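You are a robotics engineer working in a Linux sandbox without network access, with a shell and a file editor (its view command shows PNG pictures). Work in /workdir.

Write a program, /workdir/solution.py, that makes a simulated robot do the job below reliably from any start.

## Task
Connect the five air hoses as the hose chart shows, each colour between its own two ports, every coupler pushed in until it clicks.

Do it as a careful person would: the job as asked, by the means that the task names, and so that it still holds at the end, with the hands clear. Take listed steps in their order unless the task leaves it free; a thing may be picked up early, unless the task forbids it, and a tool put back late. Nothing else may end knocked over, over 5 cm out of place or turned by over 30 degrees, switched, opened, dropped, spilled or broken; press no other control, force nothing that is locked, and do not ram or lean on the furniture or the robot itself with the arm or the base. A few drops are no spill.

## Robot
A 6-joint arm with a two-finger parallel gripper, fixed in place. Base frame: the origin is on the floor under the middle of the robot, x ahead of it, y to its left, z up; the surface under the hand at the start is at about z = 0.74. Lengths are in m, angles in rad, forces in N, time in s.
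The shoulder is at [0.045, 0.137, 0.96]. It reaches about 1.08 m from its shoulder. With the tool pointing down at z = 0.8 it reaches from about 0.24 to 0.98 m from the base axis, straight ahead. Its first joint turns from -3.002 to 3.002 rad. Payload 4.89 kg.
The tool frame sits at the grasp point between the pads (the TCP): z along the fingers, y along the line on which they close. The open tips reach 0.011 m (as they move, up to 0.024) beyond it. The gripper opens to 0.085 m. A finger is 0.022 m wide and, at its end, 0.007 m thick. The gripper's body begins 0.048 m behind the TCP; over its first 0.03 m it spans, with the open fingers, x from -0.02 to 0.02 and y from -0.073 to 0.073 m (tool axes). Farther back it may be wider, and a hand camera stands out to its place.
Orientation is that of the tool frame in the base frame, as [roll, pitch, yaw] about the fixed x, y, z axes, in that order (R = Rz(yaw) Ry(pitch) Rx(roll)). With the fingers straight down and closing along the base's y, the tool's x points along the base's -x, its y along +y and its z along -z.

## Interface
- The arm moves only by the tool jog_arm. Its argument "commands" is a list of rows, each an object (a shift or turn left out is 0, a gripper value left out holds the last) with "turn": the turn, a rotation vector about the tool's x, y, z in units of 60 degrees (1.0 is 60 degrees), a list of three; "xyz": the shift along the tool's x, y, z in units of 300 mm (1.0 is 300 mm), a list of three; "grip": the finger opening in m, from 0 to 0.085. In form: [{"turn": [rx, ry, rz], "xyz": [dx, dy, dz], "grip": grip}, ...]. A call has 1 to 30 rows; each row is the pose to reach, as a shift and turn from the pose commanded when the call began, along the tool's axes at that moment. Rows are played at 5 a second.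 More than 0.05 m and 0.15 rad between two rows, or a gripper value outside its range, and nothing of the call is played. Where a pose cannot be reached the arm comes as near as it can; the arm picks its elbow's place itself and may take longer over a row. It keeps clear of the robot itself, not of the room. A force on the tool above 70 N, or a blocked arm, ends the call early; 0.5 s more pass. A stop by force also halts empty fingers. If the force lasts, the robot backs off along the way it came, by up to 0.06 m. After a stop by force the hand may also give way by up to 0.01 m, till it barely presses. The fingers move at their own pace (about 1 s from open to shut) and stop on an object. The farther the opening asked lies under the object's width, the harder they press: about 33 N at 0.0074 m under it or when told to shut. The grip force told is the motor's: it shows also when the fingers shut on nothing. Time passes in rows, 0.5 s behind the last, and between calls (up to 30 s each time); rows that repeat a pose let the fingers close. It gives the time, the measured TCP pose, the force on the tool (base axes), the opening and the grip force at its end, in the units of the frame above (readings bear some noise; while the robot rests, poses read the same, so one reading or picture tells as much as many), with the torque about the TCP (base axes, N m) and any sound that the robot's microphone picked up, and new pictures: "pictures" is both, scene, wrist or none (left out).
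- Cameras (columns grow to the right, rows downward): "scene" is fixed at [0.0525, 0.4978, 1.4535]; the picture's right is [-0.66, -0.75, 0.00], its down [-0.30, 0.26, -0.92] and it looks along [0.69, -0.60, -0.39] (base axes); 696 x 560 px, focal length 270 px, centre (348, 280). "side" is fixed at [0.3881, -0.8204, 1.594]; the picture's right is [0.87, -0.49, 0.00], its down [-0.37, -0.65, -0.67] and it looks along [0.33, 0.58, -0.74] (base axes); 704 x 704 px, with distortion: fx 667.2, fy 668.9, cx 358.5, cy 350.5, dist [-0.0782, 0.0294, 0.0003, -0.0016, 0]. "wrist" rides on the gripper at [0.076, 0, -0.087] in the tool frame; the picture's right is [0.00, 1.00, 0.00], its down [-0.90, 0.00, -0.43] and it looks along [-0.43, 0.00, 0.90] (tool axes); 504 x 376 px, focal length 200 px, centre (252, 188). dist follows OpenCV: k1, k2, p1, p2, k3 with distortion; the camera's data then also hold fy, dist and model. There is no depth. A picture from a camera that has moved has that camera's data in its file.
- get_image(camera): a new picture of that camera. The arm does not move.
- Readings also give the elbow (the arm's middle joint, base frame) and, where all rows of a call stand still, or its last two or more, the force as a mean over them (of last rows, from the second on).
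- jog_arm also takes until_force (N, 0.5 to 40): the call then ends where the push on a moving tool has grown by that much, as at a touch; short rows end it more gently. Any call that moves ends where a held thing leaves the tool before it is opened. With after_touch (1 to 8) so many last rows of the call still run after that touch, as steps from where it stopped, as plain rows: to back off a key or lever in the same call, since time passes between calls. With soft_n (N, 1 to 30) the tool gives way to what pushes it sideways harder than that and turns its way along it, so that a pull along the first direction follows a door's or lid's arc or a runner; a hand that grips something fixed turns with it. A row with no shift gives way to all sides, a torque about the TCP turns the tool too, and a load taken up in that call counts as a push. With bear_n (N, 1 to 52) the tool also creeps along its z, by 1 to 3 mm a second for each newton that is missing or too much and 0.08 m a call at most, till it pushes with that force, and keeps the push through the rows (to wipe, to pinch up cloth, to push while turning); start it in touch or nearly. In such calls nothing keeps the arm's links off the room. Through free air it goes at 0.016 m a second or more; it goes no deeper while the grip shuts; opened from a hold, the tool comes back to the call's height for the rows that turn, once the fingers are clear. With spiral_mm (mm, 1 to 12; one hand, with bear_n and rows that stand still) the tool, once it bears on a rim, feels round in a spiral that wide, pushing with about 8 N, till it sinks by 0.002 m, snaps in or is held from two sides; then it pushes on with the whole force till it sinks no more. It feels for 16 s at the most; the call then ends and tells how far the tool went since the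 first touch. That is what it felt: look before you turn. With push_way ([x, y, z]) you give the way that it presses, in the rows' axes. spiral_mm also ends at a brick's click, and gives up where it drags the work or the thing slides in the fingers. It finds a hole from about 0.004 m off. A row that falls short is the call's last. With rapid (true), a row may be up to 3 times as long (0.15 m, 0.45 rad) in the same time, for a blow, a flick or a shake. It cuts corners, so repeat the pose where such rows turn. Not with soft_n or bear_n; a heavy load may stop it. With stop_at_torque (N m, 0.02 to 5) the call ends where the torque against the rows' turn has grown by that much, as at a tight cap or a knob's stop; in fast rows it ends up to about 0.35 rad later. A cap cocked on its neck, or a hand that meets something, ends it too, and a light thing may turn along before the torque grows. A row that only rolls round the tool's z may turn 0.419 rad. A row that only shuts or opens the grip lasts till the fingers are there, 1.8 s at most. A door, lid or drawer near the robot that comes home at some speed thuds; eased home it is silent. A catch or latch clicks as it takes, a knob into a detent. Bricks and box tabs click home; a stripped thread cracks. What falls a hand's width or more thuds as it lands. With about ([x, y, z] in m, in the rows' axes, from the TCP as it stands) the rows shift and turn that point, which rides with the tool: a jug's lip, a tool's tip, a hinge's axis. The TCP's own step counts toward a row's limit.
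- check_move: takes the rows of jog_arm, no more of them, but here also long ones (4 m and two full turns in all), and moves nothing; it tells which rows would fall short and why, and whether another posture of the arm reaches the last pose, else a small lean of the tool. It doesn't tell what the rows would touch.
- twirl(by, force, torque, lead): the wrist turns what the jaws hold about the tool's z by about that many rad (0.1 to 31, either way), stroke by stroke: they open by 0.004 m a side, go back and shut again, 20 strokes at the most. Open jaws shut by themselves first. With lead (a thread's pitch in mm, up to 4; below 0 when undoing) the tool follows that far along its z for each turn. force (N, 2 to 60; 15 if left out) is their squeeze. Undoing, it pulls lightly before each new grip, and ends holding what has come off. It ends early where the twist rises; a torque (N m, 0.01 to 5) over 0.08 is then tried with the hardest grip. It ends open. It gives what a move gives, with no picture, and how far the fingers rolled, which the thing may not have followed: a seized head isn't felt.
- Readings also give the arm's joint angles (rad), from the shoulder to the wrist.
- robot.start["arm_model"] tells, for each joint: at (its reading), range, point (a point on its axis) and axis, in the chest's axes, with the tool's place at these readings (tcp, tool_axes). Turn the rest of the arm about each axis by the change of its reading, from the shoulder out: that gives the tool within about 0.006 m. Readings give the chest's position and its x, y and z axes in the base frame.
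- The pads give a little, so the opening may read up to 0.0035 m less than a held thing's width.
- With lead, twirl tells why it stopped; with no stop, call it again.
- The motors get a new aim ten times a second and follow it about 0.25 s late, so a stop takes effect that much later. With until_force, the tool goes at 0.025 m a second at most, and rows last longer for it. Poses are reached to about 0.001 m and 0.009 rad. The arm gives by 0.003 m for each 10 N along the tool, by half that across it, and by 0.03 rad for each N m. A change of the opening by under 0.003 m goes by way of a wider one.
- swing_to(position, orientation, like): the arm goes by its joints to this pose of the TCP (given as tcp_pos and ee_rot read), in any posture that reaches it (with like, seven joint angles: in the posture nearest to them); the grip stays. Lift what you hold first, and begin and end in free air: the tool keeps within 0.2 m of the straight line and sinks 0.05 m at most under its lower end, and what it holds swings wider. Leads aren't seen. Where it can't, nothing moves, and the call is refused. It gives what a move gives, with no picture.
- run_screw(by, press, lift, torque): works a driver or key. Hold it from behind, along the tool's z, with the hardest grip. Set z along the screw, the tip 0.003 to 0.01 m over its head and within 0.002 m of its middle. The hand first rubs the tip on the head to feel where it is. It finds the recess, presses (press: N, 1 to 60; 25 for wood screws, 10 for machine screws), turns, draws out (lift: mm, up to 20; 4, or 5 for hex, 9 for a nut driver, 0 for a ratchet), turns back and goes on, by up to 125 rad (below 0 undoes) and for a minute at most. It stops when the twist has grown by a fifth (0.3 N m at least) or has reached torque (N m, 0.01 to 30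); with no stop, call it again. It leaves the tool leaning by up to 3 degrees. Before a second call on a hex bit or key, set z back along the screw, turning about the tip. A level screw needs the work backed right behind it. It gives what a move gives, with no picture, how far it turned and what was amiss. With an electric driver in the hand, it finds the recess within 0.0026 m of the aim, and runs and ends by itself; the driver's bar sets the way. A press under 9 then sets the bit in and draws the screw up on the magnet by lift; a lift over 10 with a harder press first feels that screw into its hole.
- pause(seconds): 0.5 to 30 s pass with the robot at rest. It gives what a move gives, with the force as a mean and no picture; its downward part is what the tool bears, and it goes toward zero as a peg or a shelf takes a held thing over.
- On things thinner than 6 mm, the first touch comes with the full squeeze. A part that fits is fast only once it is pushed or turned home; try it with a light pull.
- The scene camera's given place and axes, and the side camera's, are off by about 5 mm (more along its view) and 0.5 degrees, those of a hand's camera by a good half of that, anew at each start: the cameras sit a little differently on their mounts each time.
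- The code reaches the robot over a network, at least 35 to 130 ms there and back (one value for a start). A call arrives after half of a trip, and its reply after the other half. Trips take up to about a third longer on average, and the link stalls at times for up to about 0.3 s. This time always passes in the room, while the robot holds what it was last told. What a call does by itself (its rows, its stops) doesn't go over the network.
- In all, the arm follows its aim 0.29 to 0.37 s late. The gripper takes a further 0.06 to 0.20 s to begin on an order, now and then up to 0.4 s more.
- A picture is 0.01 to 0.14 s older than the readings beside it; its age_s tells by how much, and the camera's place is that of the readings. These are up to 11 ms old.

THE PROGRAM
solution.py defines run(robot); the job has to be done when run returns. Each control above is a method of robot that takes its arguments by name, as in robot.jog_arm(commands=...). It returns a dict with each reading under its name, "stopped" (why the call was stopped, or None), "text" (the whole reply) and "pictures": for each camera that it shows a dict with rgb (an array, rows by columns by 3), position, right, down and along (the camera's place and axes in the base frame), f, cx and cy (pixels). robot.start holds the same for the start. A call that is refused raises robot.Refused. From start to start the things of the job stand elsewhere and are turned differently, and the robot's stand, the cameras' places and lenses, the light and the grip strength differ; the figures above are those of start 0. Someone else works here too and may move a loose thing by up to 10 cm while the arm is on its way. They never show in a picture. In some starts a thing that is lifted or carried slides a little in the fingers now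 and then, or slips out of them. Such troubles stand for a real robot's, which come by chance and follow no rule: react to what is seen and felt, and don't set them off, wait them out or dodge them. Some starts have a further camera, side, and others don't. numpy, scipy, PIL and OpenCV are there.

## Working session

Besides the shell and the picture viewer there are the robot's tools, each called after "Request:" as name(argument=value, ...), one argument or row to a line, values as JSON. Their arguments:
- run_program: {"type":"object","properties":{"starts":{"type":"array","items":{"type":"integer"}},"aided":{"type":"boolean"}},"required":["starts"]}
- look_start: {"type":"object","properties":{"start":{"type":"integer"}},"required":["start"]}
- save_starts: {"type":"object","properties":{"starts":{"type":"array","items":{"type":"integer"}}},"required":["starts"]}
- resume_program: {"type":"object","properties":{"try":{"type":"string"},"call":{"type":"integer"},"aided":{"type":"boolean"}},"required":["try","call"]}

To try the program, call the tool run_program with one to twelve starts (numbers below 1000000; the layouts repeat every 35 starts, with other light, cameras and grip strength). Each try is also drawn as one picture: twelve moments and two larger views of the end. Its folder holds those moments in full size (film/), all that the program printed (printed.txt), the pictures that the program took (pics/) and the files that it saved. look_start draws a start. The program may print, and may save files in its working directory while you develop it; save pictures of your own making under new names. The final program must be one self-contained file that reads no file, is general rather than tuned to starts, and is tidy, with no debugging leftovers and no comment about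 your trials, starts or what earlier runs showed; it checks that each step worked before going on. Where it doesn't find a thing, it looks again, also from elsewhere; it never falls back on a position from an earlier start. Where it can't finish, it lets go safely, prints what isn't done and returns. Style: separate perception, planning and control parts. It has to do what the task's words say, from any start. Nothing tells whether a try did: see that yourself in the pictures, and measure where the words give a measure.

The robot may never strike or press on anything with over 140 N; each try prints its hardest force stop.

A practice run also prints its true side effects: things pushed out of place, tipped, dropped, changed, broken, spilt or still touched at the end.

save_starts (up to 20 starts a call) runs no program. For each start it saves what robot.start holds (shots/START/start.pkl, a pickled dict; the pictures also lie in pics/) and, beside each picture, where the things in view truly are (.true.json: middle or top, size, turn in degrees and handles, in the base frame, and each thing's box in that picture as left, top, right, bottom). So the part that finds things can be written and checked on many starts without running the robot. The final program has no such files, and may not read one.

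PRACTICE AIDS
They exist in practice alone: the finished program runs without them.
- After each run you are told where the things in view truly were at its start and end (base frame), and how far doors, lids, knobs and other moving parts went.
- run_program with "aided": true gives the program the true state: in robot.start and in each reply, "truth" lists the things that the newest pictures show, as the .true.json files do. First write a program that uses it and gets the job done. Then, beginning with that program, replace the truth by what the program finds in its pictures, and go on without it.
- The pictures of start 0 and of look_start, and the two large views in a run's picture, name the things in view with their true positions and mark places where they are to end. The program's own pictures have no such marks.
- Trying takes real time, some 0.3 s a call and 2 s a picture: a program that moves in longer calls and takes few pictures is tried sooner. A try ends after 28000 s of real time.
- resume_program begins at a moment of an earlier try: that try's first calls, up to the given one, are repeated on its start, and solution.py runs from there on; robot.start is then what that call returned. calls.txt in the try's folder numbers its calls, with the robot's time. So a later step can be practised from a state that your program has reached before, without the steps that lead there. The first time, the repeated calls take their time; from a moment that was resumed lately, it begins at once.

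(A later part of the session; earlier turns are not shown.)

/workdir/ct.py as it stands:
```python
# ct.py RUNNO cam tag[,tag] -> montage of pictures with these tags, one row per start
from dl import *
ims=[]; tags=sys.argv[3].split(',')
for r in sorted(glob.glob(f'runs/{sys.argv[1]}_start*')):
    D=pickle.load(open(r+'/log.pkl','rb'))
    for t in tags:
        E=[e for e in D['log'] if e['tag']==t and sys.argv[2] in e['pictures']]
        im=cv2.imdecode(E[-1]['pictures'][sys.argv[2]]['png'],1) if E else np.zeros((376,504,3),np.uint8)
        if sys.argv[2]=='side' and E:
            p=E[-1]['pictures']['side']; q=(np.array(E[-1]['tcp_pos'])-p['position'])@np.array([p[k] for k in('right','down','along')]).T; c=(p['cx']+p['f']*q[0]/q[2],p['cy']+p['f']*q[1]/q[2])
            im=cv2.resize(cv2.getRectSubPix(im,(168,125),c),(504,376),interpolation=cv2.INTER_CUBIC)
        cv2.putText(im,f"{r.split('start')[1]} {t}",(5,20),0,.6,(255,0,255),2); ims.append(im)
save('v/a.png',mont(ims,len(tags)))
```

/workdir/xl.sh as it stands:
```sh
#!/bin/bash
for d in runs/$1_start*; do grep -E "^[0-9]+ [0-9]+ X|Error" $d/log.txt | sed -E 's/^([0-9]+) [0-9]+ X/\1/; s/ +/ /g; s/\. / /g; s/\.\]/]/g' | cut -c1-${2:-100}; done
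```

Request:
run_program(
  starts=[145,150,155],
  aided=true,
)

```text
start 145: the program ran to its end; ended at 147 s after 113 calls; force stops 0; side effects: none; picture: runs/017_start145/film.png
truly, at the start (base frame, m): blue hose middle [0.626, -0.177, 0.744]; blue coupler middle [0.597, -0.026, 0.747], turned -169.0 degrees; blue coupler middle [0.654, -0.328, 0.747], turned -169.0 degrees; red hose middle [0.821, -0.088, 0.745]; red coupler middle [0.854, 0.117, 0.747], turned 165.0 degrees; red coupler middle [0.785, -0.294, 0.748], turned -101.0 degrees; yellow hose middle [0.803, -0.155, 0.743]; yellow coupler middle [0.809, 0.138, 0.747], turned 175.0 degrees; yellow coupler middle [0.795, -0.449, 0.747], turned 174.0 degrees; green hose middle [0.6, -0.357, 0.744]; green coupler middle [0.549, -0.181, 0.747], turned -164.0 degrees; green coupler middle [0.65, -0.534, 0.747], turned -164.0 degrees; black hose middle [0.932, -0.187, 0.746]; black coupler middle [0.885, 0.005, 0.747], turned 178.0 degrees; black coupler middle [0.992, -0.374, 0.748], turned -76.0 degrees
truly, at the end (base frame, m): blue hose middle [0.626, -0.177, 0.744]; blue coupler middle [0.597, -0.026, 0.747], turned -169.0 degrees; blue coupler middle [0.654, -0.328, 0.747], turned -169.0 degrees; red hose middle [0.819, -0.088, 0.745]; red coupler middle [0.854, 0.117, 0.747], turned 167.0 degrees; red coupler middle [0.785, -0.294, 0.748], turned -101.0 degrees; yellow hose middle [0.803, -0.155, 0.743]; yellow coupler middle [0.809, 0.138, 0.747], turned 175.0 degrees; yellow coupler middle [0.795, -0.449, 0.747], turned 174.0 degrees; green hose middle [0.6, -0.357, 0.744]; green coupler middle [0.549, -0.181, 0.747], turned -164.0 degrees; green coupler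 middle [0.65, -0.534, 0.747], turned -164.0 degrees; black hose middle [0.891, -0.294, 0.751]; black coupler middle [0.814, -0.161, 0.747], turned -1.0 degrees; hose chart middle [1.038, -0.137, 0.873], turned -100.0 degrees

start 150: the program ran to its end; ended at 125 s after 97 calls; force stops 0; side effects: none; picture: runs/017_start150/film.png
truly, at the start (base frame, m): blue hose middle [0.679, -0.136, 0.744]; blue coupler middle [0.633, 0.01, 0.747], turned -162.0 degrees; blue coupler middle [0.72, -0.284, 0.747], turned -166.0 degrees; red hose middle [0.943, -0.129, 0.747]; red coupler middle [0.89, 0.072, 0.747], turned -168.0 degrees; red coupler middle [1.038, -0.311, 0.748], turned 37.0 degrees; yellow hose middle [0.928, -0.207, 0.743]; yellow coupler middle [0.987, 0.079, 0.747], turned 166.0 degrees; yellow coupler middle [0.887, -0.497, 0.747], turned 174.0 degrees; green hose middle [0.722, -0.361, 0.744]; green coupler middle [0.737, -0.179, 0.747], turned 178.0 degrees; green coupler middle [0.729, -0.543, 0.747], turned -167.0 degrees; black hose middle [0.849, -0.247, 0.744]; black coupler middle [0.873, -0.051, 0.747], turned 163.0 degrees; black coupler middle [0.851, -0.445, 0.747], turned -178.0 degrees
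truly, at the end (base frame, m): blue hose middle [0.679, -0.136, 0.744]; blue coupler middle [0.633, 0.01, 0.747], turned -162.0 degrees; blue coupler middle [0.72, -0.284, 0.747], turned -166.0 degrees; red hose middle [0.908, -0.265, 0.747]; red coupler middle [0.867, -0.117, 0.748], turned 166.0 degrees; red coupler middle [1.071, -0.268, 0.751], turned 101.0 degrees; yellow hose middle [0.928, -0.207, 0.743]; yellow coupler middle [0.987, 0.079, 0.747], turned 167.0 degrees; yellow coupler middle [0.887, -0.497, 0.747], turned 173.0 degrees; green hose middle [0.722, -0.361, 0.744]; green coupler middle [0.737, -0.179, 0.747], turned 178.0 degrees; green coupler middle [0.729, -0.543, 0.747], turned -167.0 degrees; black hose middle [0.846, -0.25, 0.743]; black coupler middle [0.874, -0.055, 0.747], turned 14.0 degrees; black coupler middle [0.851, -0.447, 0.747], turned -179.0 degrees; hose chart middle [1.098, -0.075, 0.873], turned -88.0 degrees

start 155: the program ran to its end; ended at 134 s after 103 calls; force stops 0; side effects: none; picture: runs/017_start155/film.png
truly, at the start (base frame, m): blue hose middle [0.593, -0.229, 0.744]; blue coupler middle [0.618, -0.078, 0.747], turned 171.0 degrees; blue coupler middle [0.566, -0.381, 0.747], turned 171.0 degrees; red hose middle [0.849, -0.133, 0.745]; red coupler middle [0.867, 0.073, 0.747], turned 160.0 degrees; red coupler middle [0.868, -0.339, 0.747], turned -159.0 degrees; yellow hose middle [0.808, -0.328, 0.743]; yellow coupler middle [0.895, -0.049, 0.747], turned 152.0 degrees; yellow coupler middle [0.747, -0.614, 0.747], turned 164.0 degrees; green hose middle [0.635, -0.415, 0.744]; green coupler middle [0.624, -0.232, 0.747], turned -177.0 degrees; green coupler middle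 [0.643, -0.598, 0.747], turned -177.0 degrees; black hose middle [0.899, -0.281, 0.746]; black coupler middle [0.945, -0.089, 0.747], turned -12.0 degrees; black coupler middle [0.846, -0.472, 0.747], turned 165.0 degrees
truly, at the end (base frame, m): blue hose middle [0.593, -0.229, 0.744]; blue coupler middle [0.618, -0.078, 0.747], turned 171.0 degrees; blue coupler middle [0.566, -0.381, 0.747], turned 171.0 degrees; red hose middle [0.838, -0.105, 0.744]; red coupler middle [0.87, 0.1, 0.747], turned 173.0 degrees; red coupler middle [0.807, -0.311, 0.748], turned -23.0 degrees; yellow hose middle [0.807, -0.328, 0.743]; yellow coupler middle [0.895, -0.049, 0.747], turned 150.0 degrees; yellow coupler middle [0.747, -0.614, 0.747], turned 168.0 degrees; green hose middle [0.635, -0.415, 0.744]; green coupler middle [0.624, -0.232, 0.747], turned -177.0 degrees; green coupler middle [0.643, -0.598, 0.747], turned -177.0 degrees; black hose middle [0.871, -0.193, 0.748]; black coupler middle [1.017, -0.092, 0.747], turned -60.0 degrees; black coupler middle [0.825, -0.356, 0.748], turned -170.0 degrees; hose chart middle [1.032, -0.315, 0.873], turned -80.0 degrees
```

```bash
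cd /workdir && ./xl.sh 017 100; python3 ct.py 017 wrist lined,shut,forward
```

```text
39 black d -0.046
46 down tip [-84 -19 5] corner [0 8] (-104.0, 0) F [ 0.2 -0.1 1.3] op 0.0674
51 lined tip [-24 -11 6] corner [ 3 12] (-103.0, 0) F [-0.5 0.2 0.4] op 0.0674
59 fork tip [-20 -12 7] corner [ 1 14] (-103.0, 0) F [ 0.1 -0.6 1.1] op 0.0569
67 fork tip [-10 -11 8] corner [ 4 13] (-103.0, 0) F [ 1.7 -0.3 1.4] op 0.0413
77 fork tip [ 2 -7 8] corner [ 2 12] (-103.0, 0) F [ 1.5 -0.4 0.8] op 0.029
85 fork tip [ 9 -3 7] corner [ 2 12] (-103.0, 0) F [-0.5 -0.3 -0.6] op 0.0244
93 shut tip [13 0 7] corner [1 9] (-103.0, 0) F [-0.6 -0 -0.2] op 0.0244
98 out tip [13 -0 7] corner [20 9] (-102.0, 0) F [-1.3 -0.4 -0.1] op 0.0244
103 forward tip [13 -7 8] corner [41 -4] (-102.0, 0) F [-0.5 0.5 -0.4] op 0.0244
112 end tip [-171 -173 386] corner [67 2] (-100.0, 0) F [0.2 0.3 0.2] op 0.0284
39 red d -0.0087
46 down tip [-59 -12 10] corner [-0 1] (-93.0, 0) F [0 0.2 0.3] op 0.0317
51 lined tip [ -4 -18 7] corner [ 8 20] (-90.0, 0) F [-0.5 0.1 -0 ] op 0.0317
61 fork tip [ -7 -22 7] corner [10 28] (-89.0, 0) F [-0.6 0.1 0.2] op 0.0279
69 fork tip [ -5 -28 7] corner [12 38] (-88.0, 0) F [-0.7 0.2 -0.1] op 0.0242
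77 shut tip [ -5 -35 8] corner [15 45] (-87.0, 0) F [-0.7 0.6 0.1] op 0.0242
82 out tip [ 12 -33 7] corner [18 41] (-87.0, 0) F [-0.9 0.2 0 ] op 0.0242
87 forward tip [ 24 -44 7] corner [26 31] (-88.0, 0) F [-1.2 0.4 -0 ] op 0.024
96 end tip [-214 -191 386] corner [32 28] (-88.0, 0) F [0 0 0.1] op 0.0281
39 black d -0.0218
46 down tip [-69 -13 5] corner [ 2 -1] (-75.0, 0) F [-0.3 0 -0 ] op 0.0284
51 lined tip [-22 -19 6] corner [15 22] (-78.0, 0) F [-0.6 0 0 ] op 0.0284
59 fork tip [-19 -18 8] corner [15 22] (-78.0, 0) F [-0.3 -0.4 0 ] op 0.0363
69 fork tip [-15 -21 8] corner [20 27] (-79.0, 0) F [-0.4 -0.7 0.2] op 0.0245
77 fork tip [-13 -20 7] corner [22 33] (-80.0, 0) F [-0.2 -0.6 -0 ] op 0.0245
83 shut tip [-16 -22 7] corner [28 32] (-80.0, 0) F [-0.8 -0.5 0.1] op 0.0245
88 out tip [-14 -21 7] corner [45 30] (-81.0, 0) F [-0.8 -0.1 -0.2] op 0.0245
93 forward tip [-15 -25 8] corner [67 15] (-80.0, 0) F [-1 0.1 -0.1] op 0.0245
102 end tip [ -30 -148 384] corner [73 12] (-80.0, 0) F [-0.3 -0.2 0.3] op 0.0286
```

```bash
cd /workdir; ls; wc -l src/*.py
```

```text
boxes.py
build.sh
clouds.pkl
cr.py
ct.py
d1.py
d2.py
d3.py
dev_e1.py
dev_e2.py
dev_e3.py
dev_e4.py
dev_e5.py
dev_log.py
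dev_run.py
dev_survey.py
dev_x1.py
dev_x2.py
dl.py
ev.py
exp_lib.py
lay.pkl
lay.py
lines.pkl
mo.py
mont.py
paths.pkl
pics
runs
sh.py
shots
show.py
sl.py
sol.py
solution.py
src
src_old
start0
surv.pkl
t.py
t10.py
t11.py
t12.py
t13.py
t14.py
t15.py
t2.py
t3.py
t4.py
t5.py
t6.py
t7.py
t8.py
t9.py
t_chart.py
t_find.py
t_rig.py
tr.py
v
xl.sh
  138 src/10_head.py
   26 src/15_hand.py
  183 src/20_view.py
   84 src/25_chart.py
   65 src/28_trace.py
  224 src/30_hose.py
   77 src/50_kin.py
   59 src/53_scene.py
  349 src/55_plan.py
   92 src/70_arm.py
  373 src/80_job.py
 1670 total
```

```bash
cd /workdir; cat src/10_head.py src/15_hand.py src/20_view.py src/25_chart.py src/28_trace.py
```

```text
"""Connect five air hoses to the ports that the hose chart names.

A coupler is gripped at a slant, so that the hand can stand it upright and push it into its
port from the side of the row. Everything is located with the wrist camera.
"""
from collections import Counter, namedtuple
from functools import cached_property, lru_cache
from itertools import cycle, product
from operator import attrgetter

import cv2
import numpy as np
from scipy import ndimage
from scipy.optimize import least_squares, minimize
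from scipy.sparse import csgraph
from scipy.spatial import cKDTree
from scipy.spatial.transform import Rotation

# ======================================================================================
# The parts (lengths in m)
# ======================================================================================

COLOURS = ("blue", "red", "yellow", "green", "black")
PORT_NAMES = ("KICKER A", "KICKER B", "AIR R", "VALVE P", "VALVE 1", "VALVE 2", "VALVE 3",
              "VALVE 4", "LIFT A", "LIFT B")
HOSE_LENGTH = {"blue": 0.26, "red": 0.37, "yellow": 0.54, "green": 0.32, "black": 0.35}
HOSE_RADIUS = 0.0025
NOMINAL_TABLE = 0.74

# The rig's own frame: u along the row from port KICKER A, v across it to the chart, w up.
PORT_HEIGHT = 0.0564
PORTS = np.array([(u, -0.0009 * (u == 0.220), PORT_HEIGHT) for u in
                  (0.0, 0.110, 0.220, 0.288, 0.324, 0.360, 0.396, 0.432, 0.505, 0.615)])
TABLE_TOP = np.array([(-0.36, 1.01), (-0.255, 0.51), (-0.01, 0.0)])
KNOB_TOP = np.array([0.171, -0.001, 0.072])
RIG_BOXES = 1e-3 * np.array([
    (-14, 124, -28, 15, 0, 48), (-18, 128, -39, 27, 0, 4), (-48, -14, -14, 2, 17, 35),
    (25, 85, -37, -28, 0, 20), (491, 629, -28, 15, 0, 48), (487, 633, -39, 27, 0, 4),
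    (629, 663, -14, 2, 17, 35), (530, 590, -37, -28, 0, 20), (145, 238, -30, 15, 0, 48),
    (155, 187, -17, 15, 48, 73), (154, 188, -42, -30, 8, 42), (271, 449, -32, 15, 0, 48),
    (273, 447, 15, 42, 0, 44), (261, 459, -34, 42, 0, 15),
] + [(u - 7, u + 7, -7, 7, 48, 56) for u in 1e3 * PORTS[:, 0]]).reshape(-1, 3, 2)

# A coupler, measured back from the tip of its nipple.
NIPPLE_END, BODY_FLAT_END, BODY_END, NUT_END = 0.011, 0.0355, 0.039, 0.0445
NIPPLE_RADIUS, BODY_RADIUS, NUT_RADIUS = 0.0033, 0.0075, 0.0043
GRIP_AT = 0.025
SEATED_DEPTH = 0.011

UP = np.array([0.0, 0.0, 1.0])
FINGERS_DOWN = np.diag([-1.0, 1.0, -1.0])

Pose = namedtuple("Pose", "p R")
Coupler = namedtuple("Coupler", "colour tip axis score")


def unit(v):
    return v / (np.linalg.norm(v, axis=-1, keepdims=True) + 1e-12)


def turn(vector):
    return Rotation.from_rotvec(vector).as_matrix()


def turn_vector(matrix):
    return Rotation.from_matrix(matrix).as_rotvec()


def across(axis, hint=UP):
    """The unit vector at right angles to the axis that is nearest to the hint."""
    side = hint - axis * (axis @ hint)
    return unit(side if np.linalg.norm(side) > 1e-3 else np.cross(axis, [0.0, 1.0, 0.1]))


def behind_tip(coupler, distance):
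    return coupler.tip - np.multiply.outer(distance, coupler.axis)


def apart(one, other):
    return np.linalg.norm(behind_tip(one, GRIP_AT) - behind_tip(other, GRIP_AT))


def in_tool(pose, coupler):
    return coupler._replace(tip=pose.R.T @ (coupler.tip - pose.p), axis=pose.R.T @ coupler.axis)


def in_base(pose, held):
    return held._replace(tip=pose.p + pose.R @ held.tip, axis=pose.R @ held.axis)


def moved(pose, way):
    return Pose(pose.p + way, pose.R)


def box_distance(points, boxes):
    """Signed distance from points to the nearest of some axis-aligned boxes."""
    nearest = np.full(points.shape[:-1], np.inf)
    for box in boxes:
        gap = np.maximum(box[:, 0] - points, points - box[:, 1])
        outside = np.linalg.norm(np.maximum(gap, 0), axis=-1)
        nearest = np.minimum(nearest, outside + np.minimum(gap.max(axis=-1), 0))
    return nearest


class Rig:
    """Where the row of cylinders and valves stands."""

    def __init__(self, origin, yaw):
        self.origin, self.yaw = np.array(origin, float), yaw
        self.axes = turn(UP * yaw)
        self.along, self.back = self.axes[:, 0], self.axes[:, 1]
        self.table = self.origin[2]
        self.ports = self.to_base(PORTS)

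    def to_base(self, points):
        return self.origin + np.asarray(points) @ self.axes.T

    def to_rig(self, points):
        return (points - self.origin) @ self.axes

    def distance(self, points):
        local = self.to_rig(points)
        distance = box_distance(local, [np.c_[RIG_BOXES[..., 0].min(axis=0), RIG_BOXES[..., 1].max(axis=0)]])
        near = distance < 0.06
        distance[near] = box_distance(local[near], RIG_BOXES)
        return distance

    def first_hit(self, eye, rays, boxes=RIG_BOXES):
        """How many of its lengths each ray runs before it meets the rig."""
        start, rays = self.to_rig(eye), (rays @ self.axes + 1e-9).astype(np.float32)
        nearest = np.full(rays.shape[:-1], np.inf, np.float32)
        for box in boxes:
            a, b = (box[:, 0] - start).astype(np.float32) / rays, (box[:, 1] - start).astype(np.float32) / rays
            enter, leave = np.minimum(a, b).max(axis=-1), np.maximum(a, b).min(axis=-1)
            nearest = np.where((enter < leave) & (enter > 0), np.minimum(nearest, enter), nearest)
        return nearest


def finger_lean(opening):
    return np.arcsin((opening / 2 - 0.0057) / 0.0575)


def finger_reach(opening):
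    return 0.0575 * np.cos(finger_lean(opening)) - 0.0333


@lru_cache(None)
def hand_balls(opening):
    """The gripper and its camera as balls (x, y, z, radius) in the tool frame."""
    half, tip, fold = opening / 2, finger_reach(opening), 0.7 - finger_lean(opening)
    knuckle, heel = (half + 0.0075, tip - 0.0445), (half + 0.0275, tip - 0.049)
    elbow = (0.0326 + 0.0317 * np.cos(fold - 0.117), -0.0835 + 0.0317 * np.sin(fold - 0.117))
    finger = [(x, y, tip - z, 0) for x in (-0.011, -0.004, 0.004, 0.011) for y in (half, half + 0.0077)
              for z in (0, 0.005, 0.011, 0.018, 0.027, 0.037)]
    for start, end, width in (((half + 0.007, tip - 0.024), heel, 0.005), (heel, elbow, 0.0075),
                              (knuckle, (0.0132, -0.0775), 0.0135), (elbow, (0.0306, -0.0835), 0.006)):
        finger += [(x, y, z, 0.006) for y, z in np.linspace(start, end, 6) for x in (-width, width)]
    body = [(x, y, -0.078, 0.02) for x in (-0.012, 0.012) for y in (-0.018, 0, 0.018)]
    body += [(0, 0, -z, 0.04) for z in (0.11, 0.14, 0.17, 0.2)]
    body += [(0.081, 0, -0.098, 0.018), (0.062, 0, -0.108, 0.008), (0.047, 0, -0.117, 0.008),
             (-0.043, 0, -0.09, 0.02), (-0.043, 0, -0.112, 0.02)]
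    return np.concatenate([finger, np.array(finger) * [1, -1, 1, 1], body])


# ======================================================================================
# Perception
# ======================================================================================

def ramp(value, low, high):
    return np.clip((value - low) / (high - low), 0, 1)


def sample(image, pixels, outside=0.0):
    """Bilinear look-up of an image at pixel positions of any shape."""
    flat = pixels.reshape(-1, 2).astype(np.float32)
    padded = np.resize(flat, (len(flat) // 1024 + 1, 1024, 2))
    values = cv2.remap(image, padded, None, cv2.INTER_LINEAR, borderValue=(outside,) * 4)
    values = values.reshape((-1,) + image.shape[2:])[:len(flat)]
    return values.reshape(pixels.shape[:-1] + image.shape[2:])


class Mount:
    """How the wrist camera truly sits, against its given place, and the light's colour."""

    def __init__(self):
        self.shift, self.twist, self.white = np.zeros(3), np.eye(3), None


class View:
    """One picture of the wrist camera."""

    def __init__(self, picture, tool, opening, mount):
        self.rgb, self.tool, self.opening, self.mount = picture["rgb"], tool, opening, mount
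        self.given = Pose(np.array(picture["position"], float),
                          np.array([picture[key] for key in ("right", "down", "along")]).T)
        self.f = picture["f"]
        self.centre = np.array([picture["cx"], picture["cy"]]) - 0.5
        self.cover = self.free = self.known = self.plain = None

    @property
    def camera(self):
        return Pose(self.given.p + self.given.R @ self.mount.shift, self.given.R @ self.mount.twist)

    def depth(self, points):
        eye, axes = self.camera
        return (points - eye) @ axes[:, 2]

    def project(self, points):
        eye, axes = self.camera
        local = (points - eye) @ axes
        pixels = local[..., :2] * (self.f / np.maximum(local[..., 2:], 1e-3)) + self.centre
        return np.clip(pixels, -5000, 5000)

    def rays(self, pixels):
        flat = (np.asarray(pixels, float) - self.centre) / self.f
        return np.concatenate([flat, np.ones_like(flat[..., :1])], axis=-1) @ self.camera.R.T

    def on_level(self, pixels, height):
        rays, eye = self.rays(pixels), self.camera.p
        return eye + rays * ((height - eye[2]) / rays[..., 2:])

    @cached_property
    def maps(self):
        return colour_maps(self.rgb, self.mount.white)

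    def mask(self, rig, chart):
        """Notes where the picture shows the gripper, the room or the bare table, and how far off the solids are."""
        height, width = self.rgb.shape[:2]
        rays = self.rays(np.stack(np.meshgrid(np.arange(0.5, width, 2), np.arange(0.5, height, 2)), axis=-1))
        eye = self.camera.p
        cover = np.minimum(rig.first_hit(eye, rays), chart.first_hit(eye, rays))
        self.cover, table = (np.minimum(run, 9).astype(np.float32).repeat(2, axis=0).repeat(2, axis=1)
                             for run in (cover, rig.first_hit(eye, rays, [TABLE_TOP])))
        self.free = np.ones((height, width), np.float32)
        balls = hand_balls(round(self.opening, 3))
        centres = self.tool.p + balls[:, :3] @ self.tool.R.T
        pixels, depths = np.round(self.project(centres)).astype(np.int32), self.depth(centres)
        for side in (-1, 1):
            cv2.fillConvexPoly(self.free, cv2.convexHull(pixels[(balls[:, 3] == 0) & (side * balls[:, 1] > 0)]), 0)
        for pixel, depth, radius in zip(pixels, depths, balls[:, 3]):
            if radius > 0 and depth > 0.03:
                cv2.circle(self.free, pixel.tolist(), round((radius + 0.004) * self.f / depth), 0, -1)
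        self.free[height * 7 // 8:] = 0
        self.known = self.free * (np.minimum(self.cover, table) < 8)
        self.plain = cv2.erode(self.known * (self.cover > 8), np.ones((3, 3), np.uint8))

    def shows(self, points, pixels):
        """1 where nothing known hides the point at its pixel, else 0."""
        return sample(self.free, pixels) * (self.depth(points) < sample(self.cover, pixels) + 0.003)


def table_colour(view):
    """The colour of the bare table: the commonest of the paler greys."""
    pixels = view.rgb[:view.rgb.shape[0] * 3 // 5].reshape(-1, 3).astype(np.float32)
    level = pixels.mean(axis=1)
    pale = (level > np.percentile(level, 55)) & (level < np.percentile(level, 90))
    return np.median(pixels[pale], axis=0)


def colour_maps(rgb, white):
    """For each colour, how surely (0 to 1) each pixel shows it. Brass counts as yellow."""
    image = rgb.astype(np.float32) / white.astype(np.float32)
    r, g, b = image[..., 0], image[..., 1], image[..., 2]
    top = image.max(axis=2) + 0.12
    return {
        "blue": ramp(np.minimum(b - r, 2.6 * (g - r)) / top, 0.2, 0.45) * ramp((b - g) / top, 0.05, 0.15),
        "navy": ramp((b - g) / top, 0.2, 0.35),
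        "red": ramp((r - g) / top, 0.2, 0.42) * ramp((g - b) / top, 0.24, 0.14),
        "green": ramp((g - np.maximum(r, b)) / top, 0.08, 0.25),
        "yellow": ramp((g - b) / top, 0.12, 0.3) * ramp((r - g) / top, -0.08, 0.02),
        "black": ramp(top - 0.12, 0.62, 0.44) * ramp((top - 0.12 - image.min(axis=2)) / top, 0.28, 0.16),
    }


def find_rig(view):
    """The rig's rough place, from its red knob, blue port rings and cylinder caps, or None."""
    rings = cv2.GaussianBlur(view.maps["blue"], (0, 0), 1.5)
    navy = cv2.GaussianBlur(view.maps["navy"], (0, 0), 1.5)
    caps = np.array([(u + du, v, 0.048) for u in PORTS[[0, 1, 8, 9], 0]
                     for du in (-0.011, 0.011) for v in (-0.024, 0.011)])
    _, _, stats, middles = cv2.connectedComponentsWithStats((view.maps["red"] > 0.5).astype(np.uint8))
    steps = np.arange(-0.016, 0.0161, 0.002)
    shifts = np.array([(dx, dy, 0) for dx in steps for dy in steps])
    best, best_score = None, 0.3
    for middle in middles[1:][stats[1:, cv2.CC_STAT_AREA] > 30]:
        knob = view.on_level(middle, NOMINAL_TABLE + KNOB_TOP[2] - 0.005)
        knob[2] = NOMINAL_TABLE + KNOB_TOP[2]
        for yaw in np.radians(np.arange(-150, -30, 0.5)):
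            axes = turn(UP * yaw)
            origins = (knob - axes @ KNOB_TOP + shifts)[:, None]
            score = (sample(rings, view.project(origins + PORTS @ axes.T)).mean(axis=1)
                     + 0.4 * sample(navy, view.project(origins + caps @ axes.T)).mean(axis=1))
            if score.max() > best_score:
                best, best_score = Rig(origins[score.argmax(), 0], yaw), score.max()
    return best


def find_ring(view, port, reach):
    """The pixel of the middle of the port ring within reach of the expected place, or None."""
    cell, half = 0.0004, 18
    span = np.arange(-half - round(reach / cell), half + round(reach / cell) + 1) * cell
    grid = port + np.stack(np.broadcast_arrays(span[None, :], span[:, None], 0.0), axis=-1)
    pixels = view.project(grid)
    if view.depth(port) > 0.3 or pixels.min() < 0 or np.any(pixels > view.rgb.shape[1::-1]):
        return None
    patch = sample(view.rgb.astype(np.float32) / view.mount.white.astype(np.float32), pixels)
    blueness = np.minimum(patch[..., 2] - patch[..., 0], 2.2 * (patch[..., 1] - patch[..., 0]))
    blueness /= patch[..., 2] + 0.15
    radius = np.hypot(*np.mgrid[-half:half + 1, -half:half + 1]) * cell
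    pattern = ramp(radius, 0.0035, 0.0051).astype(np.float32)
    match = cv2.matchTemplate(blueness, pattern, cv2.TM_CCOEFF_NORMED, mask=(radius < 0.0063).astype(np.uint8))
    match = np.nan_to_num(match, posinf=0, neginf=0)
    row, col = np.unravel_index(match.argmax(), match.shape)
    if match[row, col] < 0.8 or not (0 < row < len(match) - 1 and 0 < col < len(match) - 1):
        return None
    if blueness[row:row + 2 * half + 1, col:col + 2 * half + 1][abs(radius - 0.0056) < 0.0006].mean() < 0.2:
        return None
    fine = [0.5 * (a - c) / (a - 2 * b + c)
            for a, b, c in (match[row, col - 1:col + 2], match[row - 1:row + 2, col])]
    return view.project(grid[row + half, col + half] + cell * np.array(fine + [0]))


def calibrate(views, rig, mount):
    """Fits the rig's place and the camera's mount to the rings; None if too few are seen."""
    state = np.r_[rig.origin, rig.yaw, mount.shift, turn_vector(mount.twist)]

    def apply(x):
        mount.shift, mount.twist = x[4:7], turn(x[7:10])
        return Rig(x[:3], x[3])

    def misfit(x):
        ports = apply(x).ports
        errors = [view.project(ports[port]) - pixel for view, port, pixel in seen]
        return np.r_[np.ravel(errors), x[4:7] / 0.03, x[7:10] / 0.05]

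    for reach in (0.012, 0.005, 0.002):
        seen = [(view, i, find_ring(view, port, reach)) for view in views for i, port in enumerate(rig.ports)]
        seen = [entry for entry in seen if entry[2] is not None]
        if len(seen) < 10 or len({id(entry[0]) for entry in seen}) < 3:
            return None
        for scale in (2.0, 0.3):
            fit = least_squares(misfit, state, loss="cauchy", f_scale=scale, x_scale=1e-3)
            state = fit.x
        rig = apply(state)
    return rig if np.median(np.abs(fit.fun)) < 0.4 else None


class Chart:
    """The leaning board. Its own coordinates: x from the middle, y up from the foot."""

    LEAN, HALF_WIDTH, LENGTH = np.radians(30), 0.21, 0.305
    LEGEND = 1e-3 * np.array([(-172.3, y) for y in (91.0, 72.5, 54.3, 36.0, 18.0)])
    WIRES = 1e-3 * np.array([(x, 189.0) for x in (-183, -124.2, -73.6, -25, 2, 29.2, 56.5, 83.8, 126.4, 183)])

    def __init__(self, foot, yaw):
        self.foot, self.yaw = foot, yaw
        self.right, self.back, _ = turn(UP * yaw).T
        self.slope = self.back * np.sin(self.LEAN) + UP * np.cos(self.LEAN)

    def to_base(self, places):
        return self.foot + places[..., :1] * self.right + places[..., 1:] * self.slope

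    def distance(self, points):
        """About the distance to the board and its stand."""
        offset = points - self.foot
        front = offset @ np.cross(self.right, self.slope)
        gaps = np.stack([np.abs(offset @ self.right) - self.HALF_WIDTH, front, -offset @ self.back,
                         offset[..., 2] - self.LENGTH * np.cos(self.LEAN), offset @ self.back - 0.2])
        return gaps.max(axis=0)

    def first_hit(self, eye, rays):
        """How many of its lengths each ray runs before it meets the board."""
        normal = np.cross(self.right, self.slope)
        run = (self.foot - eye) @ normal / (rays @ normal + 1e-9)
        offset = eye + rays * run[..., None] - self.foot
        on_board = (np.abs(offset @ self.right) < self.HALF_WIDTH) & (offset[..., 2] > 0)
        return np.where(on_board & (run > 0) & (offset @ self.slope < self.LENGTH), run, np.inf)


def find_chart(view, table):
    """The board's place, from its legend and the ends of its lines, or None."""
    maps = [cv2.GaussianBlur(view.maps[colour], (0, 0), 1.5) for colour in COLOURS]
    lines = -np.log(cv2.GaussianBlur(view.rgb.min(axis=2).astype(np.float32), (0, 0), 0.8) + 20)
    patch = Chart.LEGEND[:, None] + np.array([(-0.013, 0), (0, 0), (0.013, 0)])
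    wires = Chart.WIRES[:, None] + np.array([(0, 0), (-0.012, 0), (0.012, 0)])

    def score(chart):
        pixels = view.project(chart.to_base(patch))
        legend = np.mean([sample(image, row).mean() for image, row in zip(maps, pixels)])
        ink = sample(lines, view.project(chart.to_base(wires)))
        return legend + 2 * np.clip(ink[:, 0] - ink[:, 1:].max(axis=1), -0.1, 0.5).mean()

    _, _, stats, middles = cv2.connectedComponentsWithStats((view.maps["blue"] > 0.5).astype(np.uint8))
    charts = []
    for middle in middles[1:][stats[1:, cv2.CC_STAT_AREA] > 15]:
        for yaw in np.radians(np.arange(-125, -55, 0.7)):
            offset = Chart(UP * 0.002, yaw).to_base(Chart.LEGEND[0])
            charts.append(Chart(view.on_level(middle, table + offset[2]) - offset + UP * 0.002, yaw))
    if not charts:
        return None
    best = max(charts, key=score)

    def nudged(x):
        return Chart(best.foot + [0.002 * x[0], 0.002 * x[1], 0], best.yaw + 0.01 * x[2])

    fit = minimize(lambda x: -score(nudged(x)), np.zeros(3), method="Nelder-Mead",
                   options={"initial_simplex": np.eye(4, 3), "maxfev": 120})
    return nudged(fit.x) if -fit.fun > 0.9 else None


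def read_chart(view, chart):
    """For each colour the two ports that its line joins, or None if that isn't clear."""
    def hue(ink):
        return ink / (np.abs(ink).mean(axis=1, keepdims=True) + 1e-6) - 1

    image = view.rgb.astype(np.float32) + 1
    span = np.stack(np.meshgrid(np.linspace(-0.01, 0.01, 21), np.linspace(-0.003, 0.003, 4)), axis=-1)
    strips = sample(image, view.project(chart.to_base(Chart.WIRES[:, None, None] + span)), 1.0).mean(axis=1)
    paper = strips[:, [0, 1, 2, -3, -2, -1]].mean(axis=1)
    lines = hue((1 - strips[:, 5:-5] / paper[:, None]).sum(axis=1))
    legend = hue(1 - sample(image, view.project(chart.to_base(Chart.LEGEND))) / np.median(paper, axis=0))
    likeness = unit(lines) @ unit(legend).T
    black = np.argsort(np.linalg.norm(lines, axis=1))[:2]
    likeness[:, COLOURS.index("black")] = -1
    likeness[black, COLOURS.index("black")] = 2
    wiring = {colour: tuple(np.flatnonzero(likeness.argmax(axis=1) == i).tolist())
              for i, colour in enumerate(COLOURS)}
    clear = likeness.max(axis=1).min() > 0.8 and all(len(ports) == 2 for ports in wiring.values())
    return wiring if clear else None


# How much of the red, green and blue light each hose takes away.
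INKS = unit(np.array([(0.9, 0.58, 0.2), (0.35, 0.9, 0.9), (0.2, 0.38, 0.95), (0.9, 0.5, 0.8), (1.0, 1.0, 1.0)]))
CELL, LINE_STEP = 0.002, 0.005


def table_ink(views, grid):
    """By the median of the views: the share of the light that things on the table take away; inf if hidden."""
    inks = []
    for view in views:
        image, pixels = view.rgb.astype(np.float32) + 2, view.project(grid)
        bare = cv2.morphologyEx(cv2.blur(image, (3, 3)), cv2.MORPH_CLOSE, np.ones((17, 17), np.uint8))
        inks.append(np.where(sample(view.plain, pixels)[..., None] > 0.9, sample(1 - image / bare, pixels), np.inf))
    inks = np.sort(inks, axis=0)
    count = np.isfinite(inks).sum(axis=0, keepdims=True)
    middles = [np.take_along_axis(inks, index, axis=0)[0] for index in ((count - 1) // 2, count // 2)]
    return np.where(count[0] > 1, np.mean(middles, axis=0), np.inf)


def lying_hoses(views, rig):
    """For each colour, the points of the table that its hose covers."""
    (u_low, u_high), (v_low, v_high), _ = TABLE_TOP
    u, v = np.meshgrid(np.arange(u_low + 0.015, u_high - 0.015, CELL), np.arange(v_low + 0.015, v_high - 0.1, CELL))
    grid = rig.to_base(np.stack([u, v, np.full_like(u, HOSE_RADIUS)], axis=-1))
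    ink, gap, around = table_ink(views, grid), rig.distance(grid), np.ones((3, 3), bool)
    not_bare = ndimage.binary_dilation(ink.max(axis=-1) > 0.15, around) & (gap > 0.003)
    ink[np.isinf(ink)] = 0
    kind = np.where((ink.max(axis=-1) > 0.24) & (gap > 0.006), (ink @ INKS.T).argmax(axis=-1), -1)
    kind[(kind == COLOURS.index("black")) & ((ink.max(axis=-1) < 0.38) | (gap < 0.01))] = -1
    covered = {}
    for i, colour in enumerate(COLOURS):
        pieces = ndimage.label(kind == i, around)[0]
        fringe = ndimage.binary_dilation((kind >= 0) & (kind != i), iterations=2)
        area = np.bincount(pieces[~fringe], minlength=pieces.max() + 1) * CELL ** 2
        hose = (pieces > 0) & (area[pieces] > 1e-4)
        groups = ndimage.label(ndimage.binary_dilation(hose, around, 25, not_bare), around)[0]
        covered[colour] = grid[hose & (groups == np.bincount(groups[hose], minlength=1).argmax())]
    return covered


def centre_line(points):
    """The line from end to end through a hose's points, or None if they are too few."""
    if len(points) < 100:
        return None
    tree = cKDTree(points)
    nodes = np.array([points[near].mean(axis=0) for near in tree.query_ball_point(points[::3], 0.008)])
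    gaps = np.linalg.norm(nodes[:, None] - nodes, axis=-1) + 1e-6
    links, end = gaps * np.sqrt(1 + gaps / 0.01), 0
    for _ in range(2):
        far, before = csgraph.dijkstra(links, indices=end, return_predecessors=True)
        end = far.argmax()
    path = [end]
    while before[path[-1]] >= 0:
        path.append(before[path[-1]])
    run = np.r_[0, np.cumsum(np.linalg.norm(np.diff(nodes[path], axis=0), axis=1))]
    line = np.array([np.interp(np.arange(0, run[-1], LINE_STEP), run, column) for column in nodes[path].T]).T
    return line if len(line) > 16 else None


def end_coupler(colour, line, table):
    """About where the coupler lies at which the line begins."""
    axis = unit(line[1] - line[7])
    tip = line[1] + axis * (0.009 if colour == "yellow" else 0.013)
    return Coupler(colour, np.r_[tip[:2], table + BODY_RADIUS], axis, 1.0)
```

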